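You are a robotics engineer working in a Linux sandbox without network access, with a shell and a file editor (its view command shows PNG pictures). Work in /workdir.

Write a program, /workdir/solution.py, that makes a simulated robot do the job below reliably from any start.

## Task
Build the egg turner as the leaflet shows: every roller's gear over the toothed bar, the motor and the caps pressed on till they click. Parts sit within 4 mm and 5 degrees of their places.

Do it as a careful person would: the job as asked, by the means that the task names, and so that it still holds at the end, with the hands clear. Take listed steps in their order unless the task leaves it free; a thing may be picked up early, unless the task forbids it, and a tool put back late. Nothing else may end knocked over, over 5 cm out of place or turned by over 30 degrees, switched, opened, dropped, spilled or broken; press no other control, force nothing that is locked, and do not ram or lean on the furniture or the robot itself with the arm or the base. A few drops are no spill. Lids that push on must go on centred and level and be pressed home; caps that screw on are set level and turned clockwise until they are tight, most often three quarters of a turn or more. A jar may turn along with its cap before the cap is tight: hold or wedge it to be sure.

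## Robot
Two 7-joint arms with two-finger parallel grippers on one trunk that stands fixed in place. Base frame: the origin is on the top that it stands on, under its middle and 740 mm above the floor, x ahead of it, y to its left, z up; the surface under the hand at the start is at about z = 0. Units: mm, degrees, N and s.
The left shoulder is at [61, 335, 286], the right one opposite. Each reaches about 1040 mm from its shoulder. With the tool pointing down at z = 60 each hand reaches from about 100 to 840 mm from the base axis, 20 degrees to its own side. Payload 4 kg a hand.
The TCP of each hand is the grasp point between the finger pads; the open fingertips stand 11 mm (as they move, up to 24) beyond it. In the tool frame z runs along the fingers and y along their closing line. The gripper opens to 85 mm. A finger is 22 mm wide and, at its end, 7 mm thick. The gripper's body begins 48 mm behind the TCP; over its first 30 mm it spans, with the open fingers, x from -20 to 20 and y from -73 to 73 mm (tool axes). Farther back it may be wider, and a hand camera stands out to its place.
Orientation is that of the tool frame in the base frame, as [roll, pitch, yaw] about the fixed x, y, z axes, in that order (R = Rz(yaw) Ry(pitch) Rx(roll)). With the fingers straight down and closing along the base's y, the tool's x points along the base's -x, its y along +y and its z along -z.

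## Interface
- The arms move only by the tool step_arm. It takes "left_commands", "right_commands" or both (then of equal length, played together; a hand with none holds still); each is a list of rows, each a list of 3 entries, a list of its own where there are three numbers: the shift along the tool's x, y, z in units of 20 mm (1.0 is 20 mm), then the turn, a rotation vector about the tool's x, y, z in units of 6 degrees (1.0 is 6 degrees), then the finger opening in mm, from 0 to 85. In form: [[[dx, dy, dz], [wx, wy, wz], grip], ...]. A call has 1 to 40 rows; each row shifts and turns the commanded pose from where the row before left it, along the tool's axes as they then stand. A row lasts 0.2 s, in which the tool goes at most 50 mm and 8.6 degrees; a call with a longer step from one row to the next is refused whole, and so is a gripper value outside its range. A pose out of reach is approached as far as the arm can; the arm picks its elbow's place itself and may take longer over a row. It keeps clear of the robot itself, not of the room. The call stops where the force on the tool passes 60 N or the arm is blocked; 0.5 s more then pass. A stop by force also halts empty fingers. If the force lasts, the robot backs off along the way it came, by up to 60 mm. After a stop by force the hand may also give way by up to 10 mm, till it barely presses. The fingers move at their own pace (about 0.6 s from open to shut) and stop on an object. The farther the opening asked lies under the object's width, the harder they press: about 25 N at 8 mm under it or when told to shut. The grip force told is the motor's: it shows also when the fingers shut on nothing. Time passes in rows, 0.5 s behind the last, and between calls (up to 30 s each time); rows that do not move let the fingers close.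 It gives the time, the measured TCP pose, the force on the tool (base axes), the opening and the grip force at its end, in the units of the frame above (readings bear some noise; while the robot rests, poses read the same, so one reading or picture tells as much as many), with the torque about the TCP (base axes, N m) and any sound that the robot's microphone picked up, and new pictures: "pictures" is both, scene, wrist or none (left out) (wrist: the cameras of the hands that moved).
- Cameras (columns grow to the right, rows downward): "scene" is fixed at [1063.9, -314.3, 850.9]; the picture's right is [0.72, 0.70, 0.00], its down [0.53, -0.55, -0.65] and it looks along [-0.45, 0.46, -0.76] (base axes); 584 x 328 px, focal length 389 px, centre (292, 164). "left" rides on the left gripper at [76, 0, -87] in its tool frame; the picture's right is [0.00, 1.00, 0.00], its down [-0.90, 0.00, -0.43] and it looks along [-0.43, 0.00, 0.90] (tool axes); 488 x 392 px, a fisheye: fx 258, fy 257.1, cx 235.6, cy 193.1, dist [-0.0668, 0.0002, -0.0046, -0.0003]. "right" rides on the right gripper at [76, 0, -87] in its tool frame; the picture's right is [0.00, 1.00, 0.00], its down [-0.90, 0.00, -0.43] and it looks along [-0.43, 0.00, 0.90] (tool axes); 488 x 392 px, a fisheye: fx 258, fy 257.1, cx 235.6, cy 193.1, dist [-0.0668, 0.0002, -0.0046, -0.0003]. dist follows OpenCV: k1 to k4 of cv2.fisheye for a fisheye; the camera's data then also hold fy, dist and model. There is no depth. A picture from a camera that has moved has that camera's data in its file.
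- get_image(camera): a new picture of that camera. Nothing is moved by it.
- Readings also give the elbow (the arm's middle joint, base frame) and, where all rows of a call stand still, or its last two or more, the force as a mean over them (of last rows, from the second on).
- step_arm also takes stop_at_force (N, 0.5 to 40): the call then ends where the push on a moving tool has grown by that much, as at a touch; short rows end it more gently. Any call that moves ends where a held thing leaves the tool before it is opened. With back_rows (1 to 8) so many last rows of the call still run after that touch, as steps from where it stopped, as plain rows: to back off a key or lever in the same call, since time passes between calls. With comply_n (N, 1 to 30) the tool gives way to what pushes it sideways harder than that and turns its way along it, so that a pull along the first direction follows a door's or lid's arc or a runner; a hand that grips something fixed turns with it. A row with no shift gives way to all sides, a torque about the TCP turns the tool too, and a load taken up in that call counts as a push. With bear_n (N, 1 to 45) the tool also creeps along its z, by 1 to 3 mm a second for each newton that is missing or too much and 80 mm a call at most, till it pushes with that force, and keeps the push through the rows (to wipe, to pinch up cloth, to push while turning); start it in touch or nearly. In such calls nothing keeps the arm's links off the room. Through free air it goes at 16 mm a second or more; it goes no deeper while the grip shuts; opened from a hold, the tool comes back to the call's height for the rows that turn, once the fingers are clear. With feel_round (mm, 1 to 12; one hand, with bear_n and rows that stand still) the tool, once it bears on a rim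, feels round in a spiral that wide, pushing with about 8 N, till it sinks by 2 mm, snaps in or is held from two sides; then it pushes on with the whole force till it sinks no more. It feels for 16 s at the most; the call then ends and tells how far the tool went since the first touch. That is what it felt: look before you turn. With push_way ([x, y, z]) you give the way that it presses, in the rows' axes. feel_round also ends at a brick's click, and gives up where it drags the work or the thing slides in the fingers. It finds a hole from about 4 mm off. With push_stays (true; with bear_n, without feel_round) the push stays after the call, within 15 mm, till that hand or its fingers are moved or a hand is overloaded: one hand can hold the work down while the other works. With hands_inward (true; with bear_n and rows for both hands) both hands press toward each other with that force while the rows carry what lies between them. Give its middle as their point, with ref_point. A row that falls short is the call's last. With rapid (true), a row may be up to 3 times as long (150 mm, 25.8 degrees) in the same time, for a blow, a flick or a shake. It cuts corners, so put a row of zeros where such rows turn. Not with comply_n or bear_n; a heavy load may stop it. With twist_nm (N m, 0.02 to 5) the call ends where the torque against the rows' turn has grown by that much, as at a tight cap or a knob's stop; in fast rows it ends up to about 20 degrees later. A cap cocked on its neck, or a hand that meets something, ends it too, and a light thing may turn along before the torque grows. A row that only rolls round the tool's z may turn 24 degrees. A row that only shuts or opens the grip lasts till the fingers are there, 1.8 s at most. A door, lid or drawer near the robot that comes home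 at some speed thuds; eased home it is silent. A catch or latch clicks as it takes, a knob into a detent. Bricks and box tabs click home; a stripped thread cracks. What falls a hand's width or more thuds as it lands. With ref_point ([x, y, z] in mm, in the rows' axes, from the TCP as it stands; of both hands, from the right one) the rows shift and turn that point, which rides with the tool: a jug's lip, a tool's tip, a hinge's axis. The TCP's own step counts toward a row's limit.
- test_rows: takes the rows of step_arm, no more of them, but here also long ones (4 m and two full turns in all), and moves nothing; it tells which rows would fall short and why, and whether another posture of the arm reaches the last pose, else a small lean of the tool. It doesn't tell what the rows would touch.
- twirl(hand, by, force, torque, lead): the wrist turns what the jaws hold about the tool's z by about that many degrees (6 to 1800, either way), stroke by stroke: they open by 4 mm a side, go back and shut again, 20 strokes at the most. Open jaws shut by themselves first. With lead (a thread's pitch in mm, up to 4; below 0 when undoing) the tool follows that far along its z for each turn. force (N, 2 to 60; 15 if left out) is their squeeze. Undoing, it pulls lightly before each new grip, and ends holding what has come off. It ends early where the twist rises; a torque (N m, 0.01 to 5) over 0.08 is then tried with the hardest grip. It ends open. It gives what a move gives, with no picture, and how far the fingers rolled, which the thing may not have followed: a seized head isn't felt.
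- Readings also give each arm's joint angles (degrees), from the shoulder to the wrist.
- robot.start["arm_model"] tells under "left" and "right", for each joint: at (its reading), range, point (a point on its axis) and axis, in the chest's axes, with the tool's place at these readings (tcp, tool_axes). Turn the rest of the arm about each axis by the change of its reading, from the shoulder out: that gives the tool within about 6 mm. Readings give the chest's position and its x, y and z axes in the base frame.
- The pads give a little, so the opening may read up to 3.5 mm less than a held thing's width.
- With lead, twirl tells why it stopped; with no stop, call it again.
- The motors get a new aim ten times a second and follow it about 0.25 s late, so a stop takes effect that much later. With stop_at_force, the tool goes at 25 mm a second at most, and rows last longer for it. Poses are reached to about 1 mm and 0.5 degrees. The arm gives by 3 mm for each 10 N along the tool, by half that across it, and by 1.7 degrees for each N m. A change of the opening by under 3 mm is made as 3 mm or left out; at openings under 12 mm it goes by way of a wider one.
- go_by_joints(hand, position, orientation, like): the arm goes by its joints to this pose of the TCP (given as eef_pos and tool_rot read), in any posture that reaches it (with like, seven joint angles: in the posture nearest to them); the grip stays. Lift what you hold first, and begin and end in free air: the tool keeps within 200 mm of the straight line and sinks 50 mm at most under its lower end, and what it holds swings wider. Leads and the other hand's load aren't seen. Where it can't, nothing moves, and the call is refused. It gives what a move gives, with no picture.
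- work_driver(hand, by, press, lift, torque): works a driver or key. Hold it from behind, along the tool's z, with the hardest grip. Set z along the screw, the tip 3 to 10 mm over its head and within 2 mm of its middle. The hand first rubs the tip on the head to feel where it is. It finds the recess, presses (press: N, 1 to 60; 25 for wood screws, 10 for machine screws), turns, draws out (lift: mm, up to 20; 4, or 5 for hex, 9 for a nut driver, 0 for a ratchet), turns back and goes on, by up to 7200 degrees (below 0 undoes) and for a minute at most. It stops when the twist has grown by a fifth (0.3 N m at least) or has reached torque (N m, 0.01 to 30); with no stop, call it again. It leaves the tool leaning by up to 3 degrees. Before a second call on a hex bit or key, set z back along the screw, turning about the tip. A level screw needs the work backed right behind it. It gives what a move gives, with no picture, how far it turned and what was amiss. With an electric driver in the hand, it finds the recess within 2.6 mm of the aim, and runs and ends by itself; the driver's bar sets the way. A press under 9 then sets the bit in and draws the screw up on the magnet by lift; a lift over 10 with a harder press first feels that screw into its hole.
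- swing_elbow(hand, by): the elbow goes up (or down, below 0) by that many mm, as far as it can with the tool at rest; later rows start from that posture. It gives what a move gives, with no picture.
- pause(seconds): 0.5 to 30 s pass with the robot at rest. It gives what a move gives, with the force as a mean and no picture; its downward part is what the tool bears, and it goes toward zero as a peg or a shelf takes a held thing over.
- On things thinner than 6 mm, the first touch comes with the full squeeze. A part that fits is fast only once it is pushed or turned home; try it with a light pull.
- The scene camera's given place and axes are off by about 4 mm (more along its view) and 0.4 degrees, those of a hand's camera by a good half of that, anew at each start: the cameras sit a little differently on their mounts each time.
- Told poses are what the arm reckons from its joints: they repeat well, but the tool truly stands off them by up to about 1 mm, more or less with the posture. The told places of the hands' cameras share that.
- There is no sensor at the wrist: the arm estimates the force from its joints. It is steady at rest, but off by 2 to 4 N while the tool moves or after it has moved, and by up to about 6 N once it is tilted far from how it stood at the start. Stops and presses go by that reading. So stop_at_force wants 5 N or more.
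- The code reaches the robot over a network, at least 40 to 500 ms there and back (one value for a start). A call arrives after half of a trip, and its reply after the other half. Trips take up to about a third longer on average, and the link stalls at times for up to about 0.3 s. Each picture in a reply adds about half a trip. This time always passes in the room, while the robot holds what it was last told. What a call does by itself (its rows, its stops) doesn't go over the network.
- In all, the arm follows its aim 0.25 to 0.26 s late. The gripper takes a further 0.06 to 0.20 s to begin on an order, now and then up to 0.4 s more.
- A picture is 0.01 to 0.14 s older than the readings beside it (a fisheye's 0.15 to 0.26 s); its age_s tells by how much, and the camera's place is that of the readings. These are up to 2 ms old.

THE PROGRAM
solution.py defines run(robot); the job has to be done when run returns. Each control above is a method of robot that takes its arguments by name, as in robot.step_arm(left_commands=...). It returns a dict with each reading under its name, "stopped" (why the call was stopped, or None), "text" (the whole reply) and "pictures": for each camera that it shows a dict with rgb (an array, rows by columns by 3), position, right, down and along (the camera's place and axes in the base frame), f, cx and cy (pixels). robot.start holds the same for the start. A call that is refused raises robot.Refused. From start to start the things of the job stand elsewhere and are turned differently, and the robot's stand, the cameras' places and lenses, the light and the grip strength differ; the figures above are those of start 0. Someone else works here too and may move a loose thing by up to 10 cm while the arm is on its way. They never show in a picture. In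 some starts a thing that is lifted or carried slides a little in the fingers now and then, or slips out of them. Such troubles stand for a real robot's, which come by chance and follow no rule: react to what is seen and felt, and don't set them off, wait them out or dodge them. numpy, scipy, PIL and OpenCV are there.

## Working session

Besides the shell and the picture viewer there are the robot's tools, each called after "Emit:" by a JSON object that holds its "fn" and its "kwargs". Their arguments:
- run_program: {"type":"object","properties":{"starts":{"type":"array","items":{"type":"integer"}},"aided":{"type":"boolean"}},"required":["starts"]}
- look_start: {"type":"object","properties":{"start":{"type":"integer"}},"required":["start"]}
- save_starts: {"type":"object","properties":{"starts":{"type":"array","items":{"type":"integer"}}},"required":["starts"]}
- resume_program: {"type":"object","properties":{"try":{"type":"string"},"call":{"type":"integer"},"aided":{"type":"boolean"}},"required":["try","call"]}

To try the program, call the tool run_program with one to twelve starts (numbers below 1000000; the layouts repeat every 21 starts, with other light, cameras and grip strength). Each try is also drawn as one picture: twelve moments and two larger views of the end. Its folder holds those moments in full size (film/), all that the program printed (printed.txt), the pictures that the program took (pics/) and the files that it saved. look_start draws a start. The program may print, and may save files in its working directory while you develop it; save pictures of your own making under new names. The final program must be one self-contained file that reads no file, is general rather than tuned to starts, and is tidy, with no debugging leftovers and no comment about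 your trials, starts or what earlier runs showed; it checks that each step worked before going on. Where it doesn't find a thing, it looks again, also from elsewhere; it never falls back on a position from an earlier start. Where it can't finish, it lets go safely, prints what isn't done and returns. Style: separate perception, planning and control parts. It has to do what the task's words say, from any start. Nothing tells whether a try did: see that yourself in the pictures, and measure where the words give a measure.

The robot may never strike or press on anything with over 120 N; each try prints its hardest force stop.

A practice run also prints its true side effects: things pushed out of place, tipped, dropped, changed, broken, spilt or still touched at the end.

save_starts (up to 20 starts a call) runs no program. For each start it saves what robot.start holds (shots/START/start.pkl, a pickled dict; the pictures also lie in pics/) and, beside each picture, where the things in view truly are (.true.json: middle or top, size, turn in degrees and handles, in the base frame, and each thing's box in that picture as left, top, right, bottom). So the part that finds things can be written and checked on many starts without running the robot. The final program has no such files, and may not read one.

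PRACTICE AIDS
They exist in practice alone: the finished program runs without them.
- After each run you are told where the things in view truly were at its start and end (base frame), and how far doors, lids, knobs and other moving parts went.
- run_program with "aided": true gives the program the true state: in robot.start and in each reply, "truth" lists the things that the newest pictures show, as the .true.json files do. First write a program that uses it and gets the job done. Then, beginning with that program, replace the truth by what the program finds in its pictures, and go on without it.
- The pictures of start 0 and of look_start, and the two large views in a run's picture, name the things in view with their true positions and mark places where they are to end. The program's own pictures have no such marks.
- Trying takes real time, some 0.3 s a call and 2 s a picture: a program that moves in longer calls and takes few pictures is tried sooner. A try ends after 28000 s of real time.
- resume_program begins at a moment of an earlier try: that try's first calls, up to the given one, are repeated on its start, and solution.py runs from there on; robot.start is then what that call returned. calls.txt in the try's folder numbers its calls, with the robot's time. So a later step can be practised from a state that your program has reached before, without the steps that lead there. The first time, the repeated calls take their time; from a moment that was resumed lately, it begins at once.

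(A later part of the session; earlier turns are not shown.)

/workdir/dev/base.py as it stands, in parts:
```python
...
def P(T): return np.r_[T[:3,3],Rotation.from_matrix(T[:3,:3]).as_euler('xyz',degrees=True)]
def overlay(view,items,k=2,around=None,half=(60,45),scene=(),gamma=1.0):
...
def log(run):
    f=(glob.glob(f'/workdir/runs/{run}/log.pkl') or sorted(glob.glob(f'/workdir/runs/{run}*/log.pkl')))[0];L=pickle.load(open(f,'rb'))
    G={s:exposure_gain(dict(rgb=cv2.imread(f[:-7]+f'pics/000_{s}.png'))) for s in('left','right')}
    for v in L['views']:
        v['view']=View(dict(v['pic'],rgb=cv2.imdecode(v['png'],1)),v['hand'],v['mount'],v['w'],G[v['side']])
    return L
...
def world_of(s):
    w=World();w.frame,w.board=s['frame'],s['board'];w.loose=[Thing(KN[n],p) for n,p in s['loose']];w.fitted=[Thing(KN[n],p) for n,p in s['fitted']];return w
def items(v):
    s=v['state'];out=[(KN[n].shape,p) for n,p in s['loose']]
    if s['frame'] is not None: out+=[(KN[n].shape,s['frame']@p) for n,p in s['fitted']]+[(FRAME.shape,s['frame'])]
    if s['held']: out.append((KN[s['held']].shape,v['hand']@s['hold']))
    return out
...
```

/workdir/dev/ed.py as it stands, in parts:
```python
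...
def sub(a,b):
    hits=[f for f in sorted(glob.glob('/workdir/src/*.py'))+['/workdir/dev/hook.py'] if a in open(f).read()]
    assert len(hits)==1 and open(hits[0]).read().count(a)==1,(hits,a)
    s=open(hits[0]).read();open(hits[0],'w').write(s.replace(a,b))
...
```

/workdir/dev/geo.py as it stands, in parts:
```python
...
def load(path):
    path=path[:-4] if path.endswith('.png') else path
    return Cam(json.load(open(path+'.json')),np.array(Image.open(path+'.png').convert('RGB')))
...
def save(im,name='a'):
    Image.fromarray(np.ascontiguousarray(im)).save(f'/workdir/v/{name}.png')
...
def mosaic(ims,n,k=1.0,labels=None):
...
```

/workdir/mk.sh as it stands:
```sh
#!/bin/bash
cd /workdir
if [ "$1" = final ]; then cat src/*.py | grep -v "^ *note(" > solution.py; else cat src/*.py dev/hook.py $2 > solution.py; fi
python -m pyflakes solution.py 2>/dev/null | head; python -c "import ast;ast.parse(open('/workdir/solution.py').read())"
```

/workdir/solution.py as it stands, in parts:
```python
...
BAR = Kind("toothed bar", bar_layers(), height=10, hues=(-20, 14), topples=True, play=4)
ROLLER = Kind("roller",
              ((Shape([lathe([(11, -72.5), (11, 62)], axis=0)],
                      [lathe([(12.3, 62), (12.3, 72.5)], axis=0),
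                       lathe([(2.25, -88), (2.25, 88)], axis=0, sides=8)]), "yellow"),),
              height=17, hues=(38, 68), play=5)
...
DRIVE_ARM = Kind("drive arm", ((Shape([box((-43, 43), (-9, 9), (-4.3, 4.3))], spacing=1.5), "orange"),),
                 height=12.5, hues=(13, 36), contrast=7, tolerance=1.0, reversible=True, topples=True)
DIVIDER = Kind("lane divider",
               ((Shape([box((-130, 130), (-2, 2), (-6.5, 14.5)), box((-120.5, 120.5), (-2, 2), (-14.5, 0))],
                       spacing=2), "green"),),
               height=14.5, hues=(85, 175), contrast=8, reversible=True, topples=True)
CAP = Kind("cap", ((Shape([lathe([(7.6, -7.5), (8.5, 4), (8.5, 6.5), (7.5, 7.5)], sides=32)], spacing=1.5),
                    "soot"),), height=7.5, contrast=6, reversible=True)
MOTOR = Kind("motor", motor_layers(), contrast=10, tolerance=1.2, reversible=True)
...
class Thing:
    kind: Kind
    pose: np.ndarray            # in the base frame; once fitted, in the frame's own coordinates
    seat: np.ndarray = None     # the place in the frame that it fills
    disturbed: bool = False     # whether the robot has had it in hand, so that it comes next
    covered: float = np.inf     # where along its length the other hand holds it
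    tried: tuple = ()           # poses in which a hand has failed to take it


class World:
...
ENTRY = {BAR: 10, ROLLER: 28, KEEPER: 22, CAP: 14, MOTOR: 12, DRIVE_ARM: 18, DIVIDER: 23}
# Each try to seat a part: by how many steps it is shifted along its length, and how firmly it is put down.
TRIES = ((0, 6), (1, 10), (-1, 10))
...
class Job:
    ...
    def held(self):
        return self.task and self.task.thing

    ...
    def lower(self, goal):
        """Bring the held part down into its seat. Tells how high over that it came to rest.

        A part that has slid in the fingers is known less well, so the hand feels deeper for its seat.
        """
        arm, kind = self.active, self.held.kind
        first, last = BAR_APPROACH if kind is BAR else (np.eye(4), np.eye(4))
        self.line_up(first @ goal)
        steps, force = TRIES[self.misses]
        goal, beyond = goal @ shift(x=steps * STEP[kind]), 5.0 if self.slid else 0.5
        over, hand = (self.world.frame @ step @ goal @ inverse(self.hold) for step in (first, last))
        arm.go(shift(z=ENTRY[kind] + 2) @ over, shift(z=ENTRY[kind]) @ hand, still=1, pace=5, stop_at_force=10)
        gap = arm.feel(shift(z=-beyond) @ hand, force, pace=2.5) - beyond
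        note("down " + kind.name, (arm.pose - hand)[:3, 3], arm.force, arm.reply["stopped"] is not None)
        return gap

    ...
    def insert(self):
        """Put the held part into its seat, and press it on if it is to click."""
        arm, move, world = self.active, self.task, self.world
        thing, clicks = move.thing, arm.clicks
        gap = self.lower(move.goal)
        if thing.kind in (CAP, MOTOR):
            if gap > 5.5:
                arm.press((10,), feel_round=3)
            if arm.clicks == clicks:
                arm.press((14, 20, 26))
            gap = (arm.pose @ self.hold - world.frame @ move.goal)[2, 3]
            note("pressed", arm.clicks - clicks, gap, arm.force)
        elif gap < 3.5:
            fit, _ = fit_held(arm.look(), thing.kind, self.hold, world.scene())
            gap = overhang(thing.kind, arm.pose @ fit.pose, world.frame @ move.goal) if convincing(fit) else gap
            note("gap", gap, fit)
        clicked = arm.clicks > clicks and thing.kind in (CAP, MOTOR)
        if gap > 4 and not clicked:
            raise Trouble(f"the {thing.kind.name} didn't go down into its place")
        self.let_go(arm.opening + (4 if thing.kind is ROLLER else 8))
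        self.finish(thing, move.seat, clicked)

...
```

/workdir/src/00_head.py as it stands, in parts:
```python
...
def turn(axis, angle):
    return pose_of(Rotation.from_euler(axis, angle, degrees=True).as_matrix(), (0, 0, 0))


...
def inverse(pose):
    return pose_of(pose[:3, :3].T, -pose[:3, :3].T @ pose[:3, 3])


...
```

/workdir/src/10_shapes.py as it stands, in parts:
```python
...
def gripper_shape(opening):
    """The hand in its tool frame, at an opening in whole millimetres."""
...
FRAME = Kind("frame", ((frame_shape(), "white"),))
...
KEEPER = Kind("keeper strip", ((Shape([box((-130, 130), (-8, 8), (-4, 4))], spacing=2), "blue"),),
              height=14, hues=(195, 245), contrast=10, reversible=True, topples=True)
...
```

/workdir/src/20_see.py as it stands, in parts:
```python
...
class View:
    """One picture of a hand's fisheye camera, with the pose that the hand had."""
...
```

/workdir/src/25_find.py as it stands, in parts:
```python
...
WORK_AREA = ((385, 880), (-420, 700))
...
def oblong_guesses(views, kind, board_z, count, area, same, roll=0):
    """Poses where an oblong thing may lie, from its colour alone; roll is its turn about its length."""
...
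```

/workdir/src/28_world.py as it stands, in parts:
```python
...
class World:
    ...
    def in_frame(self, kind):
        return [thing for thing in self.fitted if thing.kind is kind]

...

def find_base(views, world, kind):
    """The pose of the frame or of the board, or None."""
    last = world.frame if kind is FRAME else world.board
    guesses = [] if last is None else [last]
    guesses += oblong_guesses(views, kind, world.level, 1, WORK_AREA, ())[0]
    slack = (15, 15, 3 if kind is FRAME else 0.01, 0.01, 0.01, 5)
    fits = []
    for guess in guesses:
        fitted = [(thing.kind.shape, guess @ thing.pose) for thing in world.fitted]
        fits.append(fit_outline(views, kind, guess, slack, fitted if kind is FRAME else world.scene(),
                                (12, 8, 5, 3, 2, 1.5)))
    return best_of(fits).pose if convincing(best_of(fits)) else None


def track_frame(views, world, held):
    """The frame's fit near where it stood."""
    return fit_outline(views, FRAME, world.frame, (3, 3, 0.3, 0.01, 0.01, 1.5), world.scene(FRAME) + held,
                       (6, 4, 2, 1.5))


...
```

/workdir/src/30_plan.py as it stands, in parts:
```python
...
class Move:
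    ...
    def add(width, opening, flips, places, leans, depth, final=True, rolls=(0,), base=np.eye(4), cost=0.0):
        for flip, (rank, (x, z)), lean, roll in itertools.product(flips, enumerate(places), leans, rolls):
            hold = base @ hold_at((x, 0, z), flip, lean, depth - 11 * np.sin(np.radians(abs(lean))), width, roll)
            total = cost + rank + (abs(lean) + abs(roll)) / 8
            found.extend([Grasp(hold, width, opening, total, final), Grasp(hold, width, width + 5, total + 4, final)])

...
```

```bash
cd /workdir; cat src/30_plan.py
```

```text
# ======================================================================================
# Planning
# ======================================================================================

SHOULDERS = {"left": np.array([61.0, 335.0, 286.0]), "right": np.array([61.0, -335.0, 286.0])}
WRIST_TO_TCP, REACH, WRIST_TURN = 309.5, 714.0, 140.0
CLEAR_HEIGHT = 140.0            # of the TCP, at which a held part passes over everything
CAMERA_PLACE = np.array([76.0, 0.0, -87.0])
STEEPEST_LEAN = 51.0
MEETING_PLACE = (590.0, 0.0, 140.0)     # where a part goes from hand to hand

# The leaflet's steps in their order: each part with its seats in the frame.
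SEATS = {
    BAR: [flat(MOTOR_X - BAR_PIN_X, BAR_Y, FLOOR)],
    ROLLER: [flat(x, 0, 22.55, 90) for x in NOTCHES[::-1]],
    KEEPER: [flat(0, y, WALL_TOP + 4) for y in (82, -82)],
    CAP: [flat(x, y, WALL_TOP + 8 + 7.5) for x, y in PINS[::-1]],
    MOTOR: [flat(MOTOR_X, 0, FLOOR)],
    DRIVE_ARM: [flat(MOTOR_X, BAR_Y / 2, FLOOR + MOTOR_TOP + 4.6, 90)],
    DIVIDER: [flat(0, y, 50.4) for y in SLOTS[::-1]],
}


def open_seats(world, kind):
    """The seats that may be filled next. The drive arm's follows the pin of the bar."""
    seats = [seat for seat in SEATS[kind] if all(apart(seat, thing.seat) > 10 for thing in world.in_frame(kind))]
    if kind is DRIVE_ARM and seats:
        aside = apply(world.in_frame(BAR)[0].pose, (BAR_PIN_X, 0, 0))[0] - MOTOR_X
        return [shift(x=aside / 2) @ seats[0] @ turn("z", -np.degrees(aside / BAR_Y))]
    return seats if kind is CAP else seats[:1]


@dataclasses.dataclass
class Grasp:
    hold: np.ndarray            # the hand's pose in the part's coordinates
    width: float                # of the part between the pads
    opening: float              # of the fingers as they come down over it
    cost: float = 0.0
    final: bool = True          # whether the part can be put into its seat from this grasp


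@dataclasses.dataclass
class Move:
    """Take a thing with one hand and bring it to a seat, to a free place or to the other hand."""
    side: str
    thing: Thing
    grasp: Grasp
    goal: np.ndarray            # in the frame's coordinates for a seat, else in the base frame
    seat: np.ndarray = None
    onward: "Move" = None       # the other hand's move, which takes the thing over at the goal


def nearer_side(pose):
    return min(SHOULDERS, key=lambda side: np.linalg.norm(pose[:3, 3] - SHOULDERS[side]))


def bearing(side, pose):
    x, y = (pose[:3, 3] - SHOULDERS[side])[:2]
    return float(np.degrees(np.arctan2(y, x)))


def wrist_of(pose):
    return apply(pose, (0, 0, -WRIST_TO_TCP))


def raised(pose, height=CLEAR_HEIGHT):
    return shift(z=max(0.0, height - pose[2, 3])) @ pose


def stretch(side, pose):
    return float(np.linalg.norm(wrist_of(raised(pose)) - SHOULDERS[side]))


def reaches(side, pose, margin=0.0):
    """Whether an arm gets to a pose, with its wrist clear of the leaflet behind the board."""
    x, _, z = wrist_of(pose)
    return (stretch(side, pose) <= REACH + margin and x + margin > 330 + max(0.0, 330 - z)
            and abs(wrap(yaw_of(pose) - bearing(side, pose))) <= WRIST_TURN + margin
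            and 180 - tilt_of(pose) <= STEEPEST_LEAN + margin)


def pulled_in(side, pose):
    """The pose moved toward the shoulder till the arm reaches it."""
    while stretch(side, pose) > REACH:
        way = (SHOULDERS[side] - wrist_of(pose))[:2]
        pose = shift(*(5 * way / np.linalg.norm(way))) @ pose
    return pose


def camera_pose(place, yaw, lean=0.0):
    """The hand's pose that puts its camera at a place."""
    pose = hand_pose((0, 0, 0), yaw, lean)
    return shift(*(np.asarray(place, float) - apply(pose, CAMERA_PLACE))) @ pose


def look_pose(side, target, yaw, height, slant=15.0, aside=0.0):
    """A pose from which the camera, that high over the target and that far to its left, looks back at it."""
    def candidate(turned, lean):
        place = target[:2] + height * np.tan(np.radians(slant)) * heading(turned) + aside * heading(turned + 90)
        return camera_pose(np.r_[place, target[2] + height], turned, lean)

    outward = bearing(side, shift(*target))
    pose = candidate(outward + np.clip(wrap(yaw - outward), -WRIST_TURN + 15, WRIST_TURN - 15), 0)
    if stretch(side, pose) < REACH + 30:
        return pulled_in(side, pose)
    for lean in (0, 10, 20):
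        pose = candidate(outward, lean)
        if reaches(side, pose):
            break
    return pulled_in(side, pose)


def route(side, start, goal, via=()):
    """Poses from start to goal, over some (x, y) places, that turn the wrist the way it can go."""
    yaws = [bearing(side, p) + wrap(yaw_of(p) - bearing(side, p)) for p in (start, goal)]
    tilts = [six_of(inverse(hand_pose(p[:3, 3], yaw)) @ p) for p, yaw in zip((start, goal), yaws)]
    turning = abs(yaws[1] - yaws[0]) + np.linalg.norm(tilts[1] - tilts[0])
    places = np.array([start[:2, 3], *via, goal[:2, 3]])
    marks = np.r_[0, np.cumsum(np.linalg.norm(np.diff(places, axis=0), axis=1))]
    count = int(np.ceil(max(turning / 7.5, np.hypot(marks[-1], goal[2, 3] - start[2, 3]) / 36, 1)))
    poses = []
    for share in np.arange(1, count + 1) / count:
        def mix(a, b):
            return a + (b - a) * share
        pose = hand_pose((0, 0, mix(start[2, 3], goal[2, 3])), mix(*yaws)) @ nudge(mix(*tilts))
        detour = [np.interp(share * marks[-1], marks, c) for c in places.T] - mix(places[0], places[-1])
        poses.append(shift(*((mix(wrist_of(start), wrist_of(goal)) - wrist_of(pose))[:2] + detour)) @ pose)
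    return poses


def low_route(world, side, start, goal, hanging):
    """Poses that carry a small part round the frame and no higher than need be, so that a fall does little harm.

    hanging is how far the part reaches down under the TCP.
    """
    def cost(poses):
        local = apply(inverse(world.frame), [pose[:3, 3] for pose in poses])
        over_frame = (np.abs(local[:, :2]) < (142, 100)).all(1).sum()
        return len(poses) + 5 * over_frame + 100 * sum(not reaches(side, pose, margin=8) for pose in poses)

    corners = apply(world.frame, [(x, y, 0) for x in (-168, 168) for y in (-128, 98)])[:, :2]
    vias = [via for count in (0, 1, 2) for via in itertools.permutations(corners, count)]
    poses = [start, start] + min((route(side, start, goal, via) for via in vias), key=cost)
    points = np.vstack([apply(pose, shape.skin) for shape, pose in world.scene()])
    loose = max([world.level + 18] + [apply(t.pose, t.kind.shape.corners)[:, 2].max() for t in world.loose])
    tops = [points[np.linalg.norm(points[:, :2] - p[:2, 3], axis=1) < 55, 2].max(initial=loose) for p in poses]
    heights = maximum_filter1d(tops, 3) + 12 + hanging
    return [shift(z=height - pose[2, 3]) @ pose for pose, height in zip(poses, heights)] + [goal]


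def hold_at(point, flip, lean, depth, width, roll=0.0):
    """The hand's pose that has a point depth behind the fingertips, in the middle between the pads."""
    return (turn("z", flip) @ shift(*point) @ turn("x", 180 + roll) @ turn("y", lean)
            @ shift(z=depth - fingertip(width)))


def lying(thing):
    return 45 < tilt_of(thing.pose) < 135


def grasps(thing):
    """The ways to take a thing. The camera's side of the hand is toward the near end of a strip."""
    kind, found = thing.kind, []

    def add(width, opening, flips, places, leans, depth, final=True, rolls=(0,), base=np.eye(4), cost=0.0):
        for flip, (rank, (x, z)), lean, roll in itertools.product(flips, enumerate(places), leans, rolls):
            hold = base @ hold_at((x, 0, z), flip, lean, depth - 11 * np.sin(np.radians(abs(lean))), width, roll)
            total = cost + rank + (abs(lean) + abs(roll)) / 8
            found.extend([Grasp(hold, width, opening, total, final), Grasp(hold, width, width + 5, total + 4, final)])

    both, leans = (0, 180), (0, 10, -10, 20, -20)
    if kind.topples and lying(thing):
        quarter = np.copysign(90, thing.pose[2, 1])
        length, thickness, width = np.ptp(kind.body, axis=0)
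        along = min(45, length / 2 - 14)
        for depth in (thickness / 2 + 3, thickness / 2 - 0.7):
            add(width, width + 12, both, [(along, 0), (-along, 0)], leans, depth, final=False,
                base=shift(*kind.middle) @ turn("x", -quarter), cost=-depth)
        for way in (1, -1) if kind is BAR else ():
            add(24, 34, [way * quarter], [(0, 0)], (25 * way, 35 * way, 45 * way), 4, final=False,
                base=shift(126.5, 0, 14) @ turn("x", -quarter))
    elif kind is BAR:
        add(11, 26, [180], [(-126.5, 20)], leans, 8)
        add(11, 26, [0], [(126.5, 20)], leans, 8, final=False)
    elif kind is ROLLER:
        add(22, 32, both, [(-7, 0), (20, 0), (-25, 0)], (0,), 5.5, rolls=(0, 10, -10))
        add(22, 32, both, [(-7, 0), (20, 0), (-25, 0)], leans[1:], 6.5, rolls=(0, 10, -10))
    elif kind is KEEPER:
        add(16, 28, both, [(36, 0)], leans[:3], 3)
        add(16, 24, both, [(0, 0), (50, 0)], leans, 3, final=False)
    elif kind is DRIVE_ARM:
        add(18, 28, both, [(-22, 0)], leans[:3], 3)
        add(18, 26, both, [(0, 0), (22, 0)], leans, 3, final=False)
    elif kind is DIVIDER:
        add(4, 20, both, [(30, 8), (55, 8)], leans, 7)
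    elif kind is MOTOR:
        level = inverse(thing.pose) @ flat(*apply(thing.pose, (0, 0, 22)), yaw_of(thing.pose)) @ shift(z=-22)
        add(50, 62, both, [(0, 22), (0, 26)], leans, 7)
        for base in (np.eye(4), level):
            add(50, 62, both, [(0, 22), (0, 26)], leans + (30, -30), 7, final=False, base=base)
            add(40, 52, (90, 270), [(0, 22), (0, 26)], leans + (30, -30), 7, final=False, base=base)
    elif lying(thing):
        add(16.5, 28, both, [(0, 0), (3, 0), (-3, 0), (5.5, 0), (-5.5, 0)], leans + (25, -25, 45, -45), 6.6,
            final=False, rolls=(0, 15, -15), base=turn("y", -90))
        add(15, 25, (90, 270), [(0, 0), (4, 0), (-4, 0), (0, 4), (0, 8.3)], leans + (30, 45), 6.6, final=False,
            base=turn("y", -90), cost=3)
    else:
        upright = tilt_of(thing.pose) < 90
        add(17, 28, range(0, 360, 15), [(0, 0), (4, 0), (-4, 0), (0, 3)], (0, 10, 20) + (() if upright else (-25,)),
            5, final=upright, base=np.eye(4) if upright else turn("y", 180))
    free = [grasp for grasp in found if abs(grasp.hold[0, 3] - thing.covered) > 44
            and all(np.linalg.norm(six_of(inverse(hand) @ thing.pose @ grasp.hold)) > 7 for hand in thing.tried)]
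    return sorted(free, key=lambda grasp: grasp.cost)


def hand_room(hand, grasp, obstacles):
    """The room that the fingers have round a part, both open and shut on it."""
    points = np.vstack([gripper_shape(int(opening)).skin for opening in (grasp.width, grasp.opening)])
    points = apply(hand, points)
    return clearance(points[points[:, 2] < 100], obstacles)


def seat_variants(kind, seat):
    turns = range(0, 360, 15) if kind is CAP else (0, 180) if kind.reversible else (0,)
    return [seat @ turn("z", angle) for angle in turns]


def carried(kind, hold):
    """The hold as it counts for setting down: a roller may turn about its own axle."""
    if kind is not ROLLER:
        return hold
    return turn("x", -np.degrees(np.arctan2(hold[2, 1] * np.sign(hold[1, 1]), abs(hold[1, 1])))) @ hold


def seat_under(world, thing, seats):
    """The seat that a loose part already lies in, if there is one."""
    for seat in seats:
        variants = seat_variants(thing.kind, seat)
        if min(offset(thing.kind, thing.pose, world.frame @ variant) for variant in variants) < 0.75 * thing.kind.play:
            return seat
    return None


def gripped(kind, grasp, before):
    """A part's pose in the hand once the pads have squared it, from its pose there before they shut."""
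    planned = inverse(grasp.hold)
    slid = shift(before[0, 3] - planned[0, 3], 0, before[2, 3] - planned[2, 3]) @ planned
    return inverse(carried(kind, inverse(slid)))


def seat_cost(world, side, kind, variant, hold):
    """What speaks against filling a seat this way round; None where the hand can't."""
    in_frame = variant @ carried(kind, hold)
    hand = world.frame @ in_frame
    if not reaches(side, hand) or (kind is DRIVE_ARM and in_frame[1, 3] < BAR_Y / 2):
        return None
    if kind is CAP:
        return abs(wrap(yaw_of(in_frame) + 90)) / 30
    return abs(wrap(yaw_of(hand) - bearing(side, hand))) / 100


def plan_seating(world, thing, seats, sides, least_room=0.0):
    """The best move that takes a thing straight to one of the seats, with its cost; or None."""
    obstacles, options = world.obstacles(thing), []
    for grasp, (side, side_cost) in itertools.product(grasps(thing), sides.items()):
        hand = thing.pose @ grasp.hold
        if grasp.final and reaches(side, hand):
            cost = grasp.cost + side_cost + abs(wrap(yaw_of(hand) - bearing(side, hand))) / 100
            options.append((cost, side, grasp))
    best = None
    for cost, side, grasp in sorted(options, key=lambda option: option[0]):
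        if best and cost >= best[0]:
            break
        ends = [(extra + 2 * rank, seat, variant) for rank, seat in enumerate(seats)
                for variant in seat_variants(thing.kind, seat)
                for extra in [seat_cost(world, side, thing.kind, variant, grasp.hold)] if extra is not None]
        room = hand_room(thing.pose @ grasp.hold, grasp, obstacles) if ends else -np.inf
        if room > least_room:
            extra, seat, variant = min(ends, key=lambda end: end[0])
            cost += extra + max(0.0, 2 - room) * 2
            if not best or cost < best[0]:
                best = cost, Move(side, thing, grasp, variant, seat)
    return best


def free_spots(world, thing, attitudes):
    """Places with room around them, each in every attitude: the strips' rack, then the roomiest on the board."""
    scene, places = world.scene(thing), []
    for x, y in itertools.product(range(-120, 121, 30), range(-400, 401, 20)):
        place = apply(world.board, (x, y, 0))
        ring = np.array([np.r_[place[:2] + r * heading(a), world.level + 5]
                         for r in (0, 20, 40) for a in range(0, 360, 45)])
        room = clearance(ring, scene)
        if room > 2:
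            places.append((np.hypot(x + 20, (y + 30) / 3) / 20 - room, np.r_[place[:2], world.level]))
    places = [place for _, place in sorted(places, key=lambda item: item[0])[:40]]
    rack = [np.r_[apply(world.board, (0, y, 0))[:2], world.level + 10] for y in range(200, 321, 15)]
    across = [a for a in attitudes if abs(a[0, 0]) > 0.99 and thing.kind.shape.high[0] > 100]
    return [*itertools.product(rack, across), *itertools.product(places, attitudes)]


def set_down_pose(thing, grasp, place, attitude):
    """The part's pose when it, or else a fingertip, has just come down to a place."""
    corners = np.vstack([thing.kind.shape.corners, apply(grasp.hold, gripper_shape(int(grasp.width)).corners)])
    heights = apply(attitude, corners)[:, 2]
    own = heights[:len(thing.kind.shape.corners)].min()
    lowest = min(own, heights.min() - 0.5)
    return shift(*place) @ shift(z=-lowest) @ attitude if own - lowest < 3.5 else None


def has_room(side, thing, grasp, goal, obstacles):
    """Whether a hand can set a thing down at a goal without touching anything else."""
    hand = goal @ carried(thing.kind, grasp.hold)
    return (reaches(side, hand) and hand_room(shift(z=3) @ hand, grasp, obstacles) > 2
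            and clearance(apply(shift(z=5) @ goal, thing.kind.shape.skin), obstacles) > 4)


def takes(world, thing, sides, least_room, suits=lambda grasp: True):
    """The dozen best pairs of a hand and a suitable grasp with which a thing can be taken where it lies."""
    obstacles = world.obstacles(thing)
    pairs = sorted(itertools.product(sides, grasps(thing)), key=lambda pair: sides[pair[0]] + pair[1].cost)
    good = ((side, grasp) for side, grasp in pairs if reaches(side, thing.pose @ grasp.hold) and suits(grasp)
            and hand_room(thing.pose @ grasp.hold, grasp, obstacles) > least_room)
    return list(itertools.islice(good, 12))


@contextlib.contextmanager
def supposing(thing, pose):
    was, thing.pose = thing.pose, pose
    try:
        yield
    finally:
        thing.pose = was


def all_round(thing, attitude):
    """An attitude at every heading, those that turn the thing least first."""
    attitudes = [turn("z", yaw) @ attitude for yaw in range(-180, 180, 30)]
    return sorted(attitudes, key=lambda a: -np.trace(a[:3, :3].T @ thing.pose[:3, :3]))


def plan_setting_down(world, thing, sides, attitude, least_room, useful=lambda: True):
    """A move that sets a thing down on a free place in an attitude, if it is of use there."""
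    def suits(grasp):
        return (180 - tilt_of(attitude @ grasp.hold) <= STEEPEST_LEAN
                and set_down_pose(thing, grasp, (0, 0, 0), attitude) is not None)

    obstacles, verdicts, ways = world.obstacles(thing), {}, takes(world, thing, sides, least_room, suits)
    spots = free_spots(world, thing, all_round(thing, attitude)) if ways else []
    for (side, grasp), (number, spot) in itertools.product(ways, enumerate(spots)):
        goal = set_down_pose(thing, grasp, *spot)
        if has_room(side, thing, grasp, goal, obstacles):
            if number not in verdicts:
                with supposing(thing, goal):
                    verdicts[number] = useful()
            if verdicts[number]:
                return Move(side, thing, grasp, goal)
    return None


def plan_handing_over(world, thing, seats, sides, least_room):
    """A move for a strip on its side: one hand turns it half way up, and the other takes it from there."""
    @functools.cache
    def onward(taker, yaw, covered):
        return plan_move(world, Thing(thing.kind, meeting(yaw), covered=covered), seats, {taker: 0.0})

    def meeting(yaw):
        return flat(*MEETING_PLACE, yaw) @ turn("x", np.copysign(44, thing.pose[2, 1]))

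    yaws = (0, 180, 25, -25, 155, -155, 45, -45, 135, -135)
    for (side, grasp), yaw in itertools.product(takes(world, thing, sides, least_room), yaws):
        hand = meeting(yaw) @ grasp.hold
        from_own_side = hand[1, 2] * SHOULDERS[side][1] < 0
        if from_own_side and reaches(side, hand):
            move = onward("right" if side == "left" else "left", yaw, round(grasp.hold[0, 3]))
            if move:
                return Move(side, thing, grasp, meeting(yaw), onward=dataclasses.replace(move, thing=thing))
    return None


def plan_putting_aside(world, move, hold):
    """Where to set down a part that is held badly; failing a free place, where it was taken."""
    thing, obstacles = move.thing, world.obstacles()
    grasp = dataclasses.replace(move.grasp, hold=inverse(hold))
    for spot in free_spots(world, thing, all_round(thing, np.eye(4))) if move.onward is None else ():
        goal = set_down_pose(thing, grasp, *spot)
        if goal is not None and has_room(move.side, thing, grasp, goal, obstacles):
            return goal
    return thing.pose


def plan_move(world, thing, seats, sides):
    """The next move for a thing: to a seat, or else one that brings it nearer to that; or None.

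    A cap or the bar that has toppled is tipped by most of a quarter turn; its weight does the rest.
    """
    def direct(hands, least_room):
        if thing.kind is CAP and tilt_of(thing.pose) > 45:
            return plan_setting_down(world, thing, hands, turn("y", 17 if lying(thing) else 107), least_room)
        if thing.kind is BAR and lying(thing):
            return plan_setting_down(world, thing, hands, turn("x", roll / 6), least_room, useful)
        if thing.kind.topples and lying(thing):
            return plan_handing_over(world, thing, seats, hands, least_room)
        seating = plan_seating(world, thing, seats, hands, least_room)
        return seating and seating[1]

    def useful():
        return direct(dict.fromkeys(SHOULDERS, 0.0), 0.3) is not None

    roll = np.copysign(90, thing.pose[2, 1]) * lying(thing)
    attitude = turn("y", 90 * round(tilt_of(thing.pose) / 90)) if thing.kind is CAP else turn("x", roll)
    for least_room in (0.3, -2.5):
        move = direct(sides, least_room) or plan_setting_down(world, thing, sides, attitude, least_room, useful)
        if move:
            return move
    return None
```

```bash
cd /workdir/dev; cat > t.py <<'E'
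from base import *
L=log('023_start326')
for i in range(136,160):
    v=L['views'][i];s=v['state']
    b=P(v['hand']@s['hold']) if s['held'] else None
    print(i,v['who'][:2],'hand z %.1f'%v['hand'][2,3],None if b is None else b.round(1),[ (t.get('centre',t.get('top')),t.get('yaw'),t.get('tilt')) for t in v['truth'] or [] if 'divider' in t['name']])
print([t for t in L['views'][141]['truth'] if 'divider' in t['name'] or 'frame' in t['name']])
E
python t.py | cut -c1-260
```

```text
136 ['side_views', 'check'] hand z 160.5 None [([580.0, 532.0, 24.0], 180.0, 0), ([580.0, 578.0, 24.0], 180.0, 0)]
137 ['examine', '_ex'] hand z 165.8 None [([580.0, 532.0, 24.0], 180.0, 0), ([580.0, 578.0, 24.0], 180.0, 0)]
138 ['examine', '_ex'] hand z 145.5 None [([580.0, 532.0, 24.0], 180.0, 0), ([580.0, 578.0, 24.0], 180.0, 0)]
139 ['pick', 'g'] hand z 72.4 None [([580.0, 532.0, 24.0], 180.0, 0), ([580.0, 578.0, 24.0], 180.0, 0)]
140 ['line_up', 'lower'] hand z 118.6 [510.3 150.   92.4   0.    0.  -89.5] [([511.0, 149.0, 87.0], 90.0, 4), ([580.0, 578.0, 24.0], 180.0, 0)]
141 ['insert', '_ins'] hand z 89.7 [510.  150.5  64.    0.1   1.  -89.4] [([510.0, 150.0, 61.0], 90.0, 0), ([580.0, 578.0, 24.0], 180.0, 0)]
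142 ['line_up', 'lower'] hand z 118.9 [509.1 151.3  92.7  -0.1   0.  -89.5] [([510.0, 151.0, 89.0], 90.0, 1), ([580.0, 578.0, 24.0], 180.0, 0)]
143 ['line_up', 'lower'] hand z 118.5 [508.  151.6  92.3   0.2   0.3 -89.2] [([508.0, 150.0, 89.0], 91.0, 1), ([580.0, 578.0, 24.0], 180.0, 0)]
144 ['insert', '_ins'] hand z 89.9 [510.  151.9  63.9   0.1   0.7 -89.3] [([510.0, 151.0, 60.0], 90.0, 0), ([580.0, 578.0, 24.0], 180.0, 0)]
145 ['examine', '_ex'] hand z 179.4 None [([581.0, 532.0, 24.0], -180.0, 0), ([580.0, 578.0, 24.0], 180.0, 0)]
146 ['examine', '_ex'] hand z 160.5 None [([581.0, 532.0, 24.0], -180.0, 0), ([580.0, 578.0, 24.0], 180.0, 0)]
147 ['examine', '_ex'] hand z 167.7 None [([581.0, 532.0, 24.0], -180.0, 0), ([580.0, 578.0, 24.0], 180.0, 0)]
148 ['examine', '_ex'] hand z 147.8 None [([581.0, 532.0, 24.0], -180.0, 0), ([580.0, 578.0, 24.0], 180.0, 0)]
149 ['pick', 'g'] hand z 72.2 None [([581.0, 532.0, 24.0], -180.0, 0), ([580.0, 578.0, 24.0], 180.0, 0)]
150 ['line_up', 'lower'] hand z 118.7 [510.4 150.5  92.7   0.    0.  -89.2] [([511.0, 149.0, 91.0], 91.0, 0), ([580.0, 578.0, 24.0], 180.0, 0)]
151 ['line_up', 'lower'] hand z 118.4 [508.6 151.2  92.3  -0.    0.1 -89.1] [([509.0, 150.0, 91.0], 91.0, 0), ([580.0, 578.0, 24.0], 180.0, 0)]
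152 ['line_up', 'lower'] hand z 118.0 [509.7 150.1  91.8   0.2  -0.3 -89.7] [([510.0, 149.0, 90.0], 90.0, 1), ([580.0, 578.0, 24.0], 180.0, 0)]
153 ['examine', '_ex'] hand z 179.4 None [([581.0, 532.0, 24.0], -180.0, 0), ([580.0, 578.0, 24.0], 180.0, 0)]
154 ['examine', '_ex'] hand z 160.1 None [([581.0, 532.0, 24.0], -180.0, 0), ([580.0, 578.0, 24.0], 180.0, 0)]
155 ['pick', 'g'] hand z 72.0 None [([581.0, 532.0, 24.0], -180.0, 0), ([580.0, 578.0, 24.0], 180.0, 0)]
156 ['line_up', 'lower'] hand z 117.8 [510.4 149.7  92.8   0.1  -0.  -89.4] [([511.0, 148.0, 90.0], 90.0, 0), ([580.0, 578.0, 24.0], 180.0, 0)]
157 ['line_up', 'lower'] hand z 117.0 [509.7 151.1  92.   -0.3   0.  -89.4] [([510.0, 150.0, 89.0], 90.0, 0), ([580.0, 578.0, 24.0], 180.0, 0)]
158 ['line_up', 'lower'] hand z 117.0 [508.1 150.4  92.3  -0.2   0.6 -89.6] [([509.0, 149.0, 89.0], 90.0, 0), ([580.0, 578.0, 24.0], 180.0, 0)]
159 ['examine', '_ex'] hand z 180.0 None [([582.0, 532.0, 24.0], -180.0, 0), ([580.0, 578.0, 24.0], 180.0, 0)]
[{'name': 'lane divider', 'centre': [510.0, 150.0, 61.0], 'size': [260.0, 4.0, 29.0], 'yaw': 90.0, 'tilt': 0, 'foot_top_z': [46.0, 75.0]}, {'name': 'lane divider', 'centre': [580.0, 578.0, 24.0], 'size': [260.0, 4.0, 29.0], 'yaw': 180.0, 'tilt': 0, 'foot_top_z
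```

```bash
cd /workdir/dev; cat > t.py <<'E'
import glob,re,collections,numpy as np
S=collections.defaultdict(list)
for f in sorted(glob.glob('/workdir/runs/0[12]*/printed.txt')):
    if f.split('/')[3][:3]<'012': continue
    ls=open(f).read().split('\n')
    for i,l in enumerate(ls):
        m=re.match(r'  down ([a-z ]+) \[(.*?)\]',l)
        if not m: continue
        z=float(m[2].split()[2]);g=None;res=''
        for k in ls[i+1:i+5]:
            if k.startswith('  gap'): g=float(k.split()[1])
            if k.startswith('Trouble'): res='T:'+k[9:][-28:];break
            if k.startswith('[c'): break
        S[m[1]].append((z,g,res,f.split('/')[3]))
for k,v in S.items():
    if k in('cap','motor'): continue
    ok=[x for x in v if not x[2]]
    print(k,len(v),'ok',len(ok),'z pct',np.percentile([x[0] for x in ok],[0,5,50,95,100]).round(1),'g',np.percentile([x[1] for x in ok if x[1] is not None],[0,5,50,95,100]).round(1))
    print('   ',[(x[0],x[1],x[3][1:3]+x[3][9:])+(('chk',) if 'sit in' in x[2] else ()) for x in v if x[2]])
E
python t.py
```

```text
toothed bar 55 ok 45 z pct [-4.  -0.4  0.4  2.3  3.8] g [-2.1 -0.5  1.   3.3  4. ]
    [(14.4, None, '124'), (1.8, 2.0, '124', 'chk'), (7.2, None, '124'), (1.3, 3.8, '125'), (4.5, None, '14105'), (6.2, None, '14108'), (5.1, None, '14111'), (0.3, 0.3, '14111', 'chk'), (4.6, None, '212029'), (8.4, None, '23326')]
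roller 336 ok 318 z pct [-3.5 -1.2 -0.1  1.   1.9] g [-3.1 -0.9 -0.   1.3  3.2]
    [(12.9, None, '1337'), (11.6, None, '1337'), (10.2, None, '1337'), (15.3, None, '136'), (15.0, None, '136'), (14.6, None, '136'), (15.0, None, '14101'), (0.1, 0.1, '14102', 'chk'), (0.2, 0.5, '14107', 'chk'), (10.0, None, '14108'), (9.7, None, '14108'), (4.6, None, '14108'), (11.3, None, '21108'), (15.2, None, '212005'), (-3.4, 23.8, '212005'), (14.9, None, '22304'), (15.3, None, '22307'), (14.9, None, '22316')]
keeper strip 112 ok 100 z pct [-1.1 -0.4  0.6  2.2  3. ] g [-0.7 -0.2  0.9  3.6  4. ]
    [(-0.1, 0.3, '123'), (16.8, None, '1315'), (6.4, None, '1317'), (5.2, None, '1317'), (3.5, 4.4, '1317'), (2.1, 4.0, '136'), (18.4, None, '21105'), (11.7, None, '21105'), (18.5, None, '21105'), (17.4, None, '22307'), (1.7, 4.2, '23326'), (1.7, 4.0, '23326')]
drive arm 41 ok 36 z pct [-1.3 -0.6  0.2  3.1  4. ] g [-1.2 -0.5  0.4  2.7  3.5]
    [(5.9, None, '125'), (9.5, None, '14102'), (11.1, None, '14102'), (4.0, None, '23326'), (5.0, None, '23335')]
lane divider 95 ok 80 z pct [-3.5 -0.4  0.2  1.5  3.6] g [-1.6 -0.1  0.7  2.   3.2]
    [(2.1, 4.7, '20105'), (5.9, None, '20105'), (4.3, None, '20105'), (4.2, None, '21108'), (2.4, 2.6, '21108', 'chk'), (1.1, 1.4, '21108', 'chk'), (3.3, 6.4, '23326'), (7.9, None, '23326'), (3.3, 5.5, '23326'), (8.1, None, '23326'), (6.0, None, '23326'), (4.1, None, '23326'), (9.2, None, '23326'), (7.9, None, '23326'), (6.5, None, '23326')]
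```

```bash
cd /workdir/dev; cat > t.py <<'E'
from base import *
import glob
ims=[];D=[]
for r in sorted(glob.glob('/workdir/runs/02[0-3]_start*')):
    n=r.split('/')[-1]
    if 'frame in doubt' not in open(r+'/printed.txt').read(): continue
    L=log(n)
    for i,v in enumerate(L['views']):
        if v['who'][0]=='watch_frame':
            t=[t for t in v['truth'] or [] if 'frame' in t['name']]
            D.append((n,i,v['view'],v['state'],t))
print(len(D),[t for *_,t in D[:1]])
seen=set();E=[]
for d in D:
    k=(d[0],len(d[3]['fitted']))
    if k not in seen: seen.add(k);E.append(d)
print([(d[0][2:],d[1],len(d[3]['fitted'])) for d in E])
pickle.dump([(n,i,{k:x for k,x in vars(v).items() if k not in('gripper','_tints')},s,t) for n,i,v,s,t in E],open('/tmp/frames.pkl','wb'))
F=[d for d in E if d[0].startswith('023') and len(d[3]['fitted'])>8][:6]
save(mosaic([overlay(d[2],[(FRAME.shape,d[3]['frame'])],k=1) for d in F],3,labels=['%s %d'%d[:2] for d in F]))
E
python t.py | cut -c1-1500
```

```text
40 [[]]
[('0_start105', 69, 3), ('0_start105', 131, 9), ('0_start111', 123, 9), ('0_start2005', 119, 9), ('2_start304', 147, 10), ('2_start310', 154, 10), ('3_start320', 44, 3), ('3_start320', 110, 11), ('3_start323', 140, 15), ('3_start326', 110, 10), ('3_start326', 132, 14), ('3_start326', 163, 15), ('3_start329', 16, 0), ('3_start332', 62, 6), ('3_start332', 91, 9), ('3_start335', 16, 0), ('3_start335', 47, 3)]
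```

View /workdir/v/a.png

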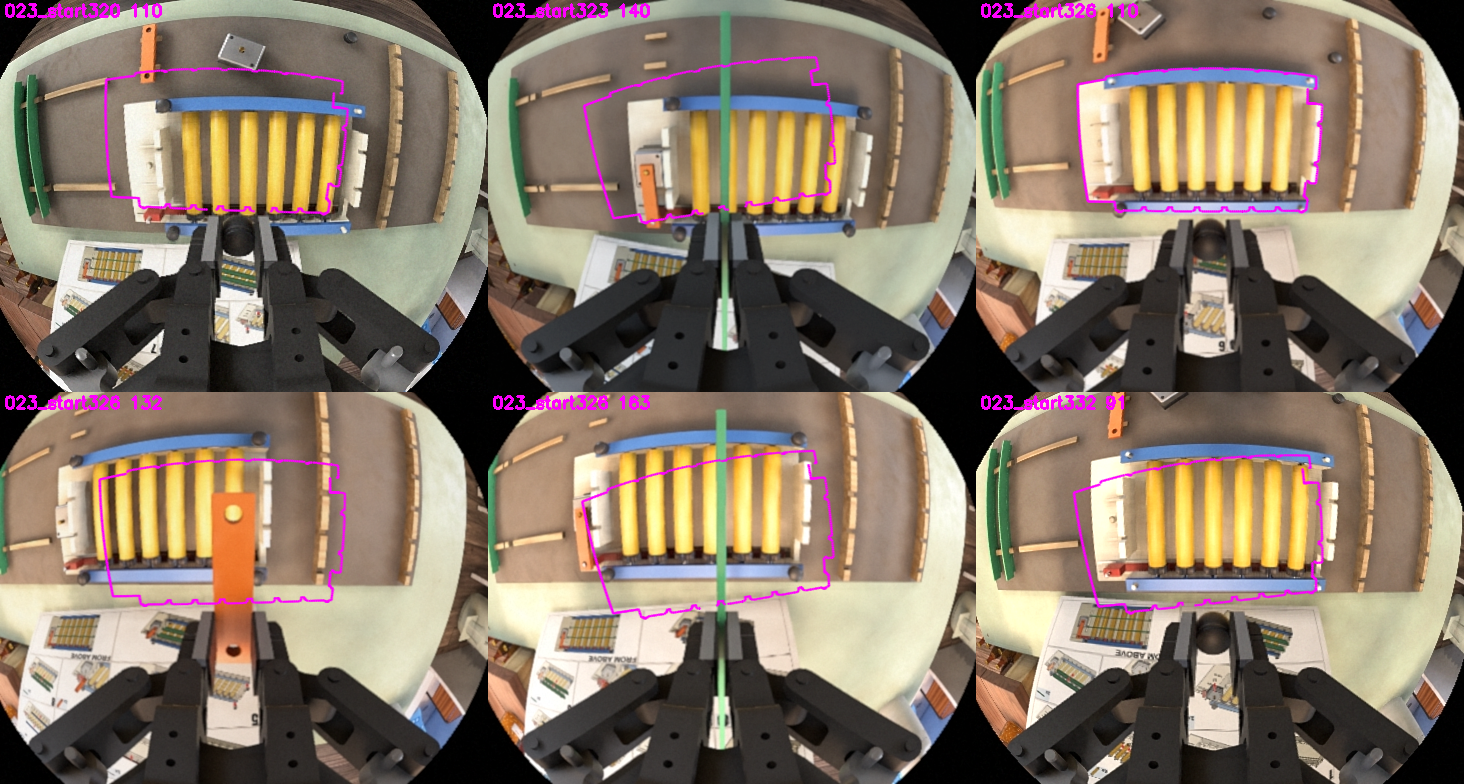

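```bash
cd /workdir/dev; cat ed.py; cat > e.py <<'E'
from ed import *
sub('''def find_base(views, world, kind):
    """The pose of the frame or of the board, or None."""
    last = world.frame if kind is FRAME else world.board
    guesses = [] if last is None else [last]
    guesses += oblong_guesses(views, kind, world.level, 1, WORK_AREA, ())[0]
''','''def frames_under_keepers(views, world):
    """Where the frame may stand, going by the keeper strips that hide its long walls."""
    seats = [thing.seat for thing in world.in_frame(KEEPER)]
    if not seats:
        return []
    strips = oblong_guesses(views, KEEPER, world.frame[2, 3] + seats[0][2, 3] - KEEPER.height, 2, WORK_AREA, ())
    return [strip @ turn("z", yaw) @ inverse(seat) for strip, in strips for yaw in (0, 180) for seat in seats]


def find_base(views, world, kind):
    """The pose of the frame or of the board, or None."""
    last = world.frame if kind is FRAME else world.board
    guesses = [] if last is None else [last]
    guesses += oblong_guesses(views, kind, world.level, 1, WORK_AREA, ())[0]
    guesses += frames_under_keepers(views, world) if kind is FRAME else []
''')
E
python e.py; cat > t.py <<'E'
from base import *
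for n,i,vv,s,t in pickle.load(open('/tmp/frames.pkl','rb')):
    v=View.__new__(View);vars(v).update(vv);v._tints={};v.gripper=gripper_shape(20)
    w=world_of(s)
    for th in w.fitted: th.seat=th.pose
    t0=time.time();p=find_base([v],w,FRAME)
    if p is not None:
        w.frame=p;f=track_frame([v],w,[])
    print(n,i,len(w.fitted),None if p is None else (P(p)[[0,1,2,5]].round(1),round(f.support,2),round(f.ends,2),f.seen),'%.1fs'%(time.time()-t0))
E
python t.py | cut -c1-200
```

```text
import glob
def sub(a,b):
    hits=[f for f in sorted(glob.glob('/workdir/src/*.py'))+['/workdir/dev/hook.py'] if a in open(f).read()]
    assert len(hits)==1 and open(hits[0]).read().count(a)==1,(hits,a)
    s=open(hits[0]).read();open(hits[0],'w').write(s.replace(a,b))
def between(a,b,new):
    hits=[f for f in sorted(glob.glob('/workdir/src/*.py')) if a in open(f).read()]
    assert len(hits)==1,(hits,a)
    s=open(hits[0]).read();i=s.index(a);j=s.index(b,i+1) if b else len(s)
    open(hits[0],'w').write(s[:i]+new+s[j:])
020_start105 69 3 (array([530.7, 150. ,  10.2,  90.3]), 0.84, 0.86, 484) 1.2s
020_start105 131 9 (array([530.6, 151.2,  10.2,  90.2]), 0.86, 0.86, 259) 3.0s
020_start111 123 9 (array([530.6, 149.6,   9.7,  90. ]), 0.86, 0.85, 259) 2.9s
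020_start2005 119 9 (array([530.9, 150.7,  10.9,  90.1]), 0.85, 0.87, 261) 3.0s
022_start304 147 10 (array([530. , 150.5,  10.1,  90. ]), 0.92, 0.92, 246) 3.4s
022_start310 154 10 (array([579.6,  99.4,   9.6,  89.9]), 0.93, 0.92, 244) 3.4s
023_start320 44 3 (array([530.4, 101.2,  11.6,  90.1]), 0.92, 0.97, 466) 1.1s
023_start320 110 11 (array([530.9, 101.3,  11.3,  90. ]), 0.89, 0.99, 273) 3.7s
023_start323 140 15 (array([530. , 150.1,  10. ,  90.2]), 0.92, 0.97, 252) 3.9s
023_start326 110 10 (array([529.5, 150.6,   9.8,  90.4]), 0.93, 0.91, 244) 3.1s
023_start326 132 14 (array([528.9, 150.3,   9.5,  90.5]), 0.88, 0.9, 170) 3.4s
023_start326 163 15 (array([529.6, 150.3,   9.5,  90.5]), 0.94, 0.95, 162) 3.3s
023_start329 16 0 (array([529.7, 150.8,   9.7,  90. ]), 0.94, 0.98, 482) 1.0s
023_start332 62 6 (array([529. , 151. ,   9.8,  89.9]), 0.81, 0.89, 444) 1.1s
023_start332 91 9 (array([529.4, 150.4,  10.2,  90.1]), 0.97, 0.97, 272) 3.1s
023_start335 16 0 (array([530.7, 149.9,  11. ,  89.9]), 0.86, 0.93, 296) 0.9s
023_start335 47 3 (array([530.4, 150.2,  10.6,  90.2]), 0.91, 0.96, 514) 1.0s
```

```bash
cd /workdir/dev; cat > e.py <<'E'
from ed import *
sub('''# Each try to seat a part:''','''# How high it may seem to have stopped and still be let go: it is on its pins or in its slots by then.
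LEEWAY = {BAR: 3.7, ROLLER: 6.5, KEEPER: 8, CAP: 4, MOTOR: 4, DRIVE_ARM: 7, DIVIDER: 6.8}
# Each try to seat a part:''')
sub('''        steps, force = TRIES[self.misses]
''','''        steps, force = TRIES[self.held.descents % len(TRIES)]
        self.held.descents += 1
''')
sub('''        elif gap < 3.5:
''','''        elif gap < LEEWAY[thing.kind]:
''')
sub('''        if gap > 4 and not clicked:''','''        if gap > LEEWAY[thing.kind] and not clicked:''')
sub('''    tried: tuple = ()           # poses in which a hand has failed to take it
''','''    tried: tuple = ()           # poses in which a hand has failed to take it
    descents: int = 0           # how often it has been lowered toward a seat
''')
sub("BAR: 3.7, ROLLER","BAR: 4, ROLLER")
E
python e.py; cd ..; ./mk.sh dev; grep -n "hook\|truth" solution.py | head -3
```

```text
2063:_LOG=dict(views=[],calls=[],truth=[],events=[])
2075:    _LOG['views'].append(dict(side=s.side,hand=s.pose,mount=s.mount,w=s.opening,pic={k:x for k,x in p.items() if k!='rgb'},png=cv2.imencode('.png',np.asarray(p['rgb']))[1],who=who,state=_state(),call=len(_LOG['calls']),truth=s.reply.get('truth')))
```

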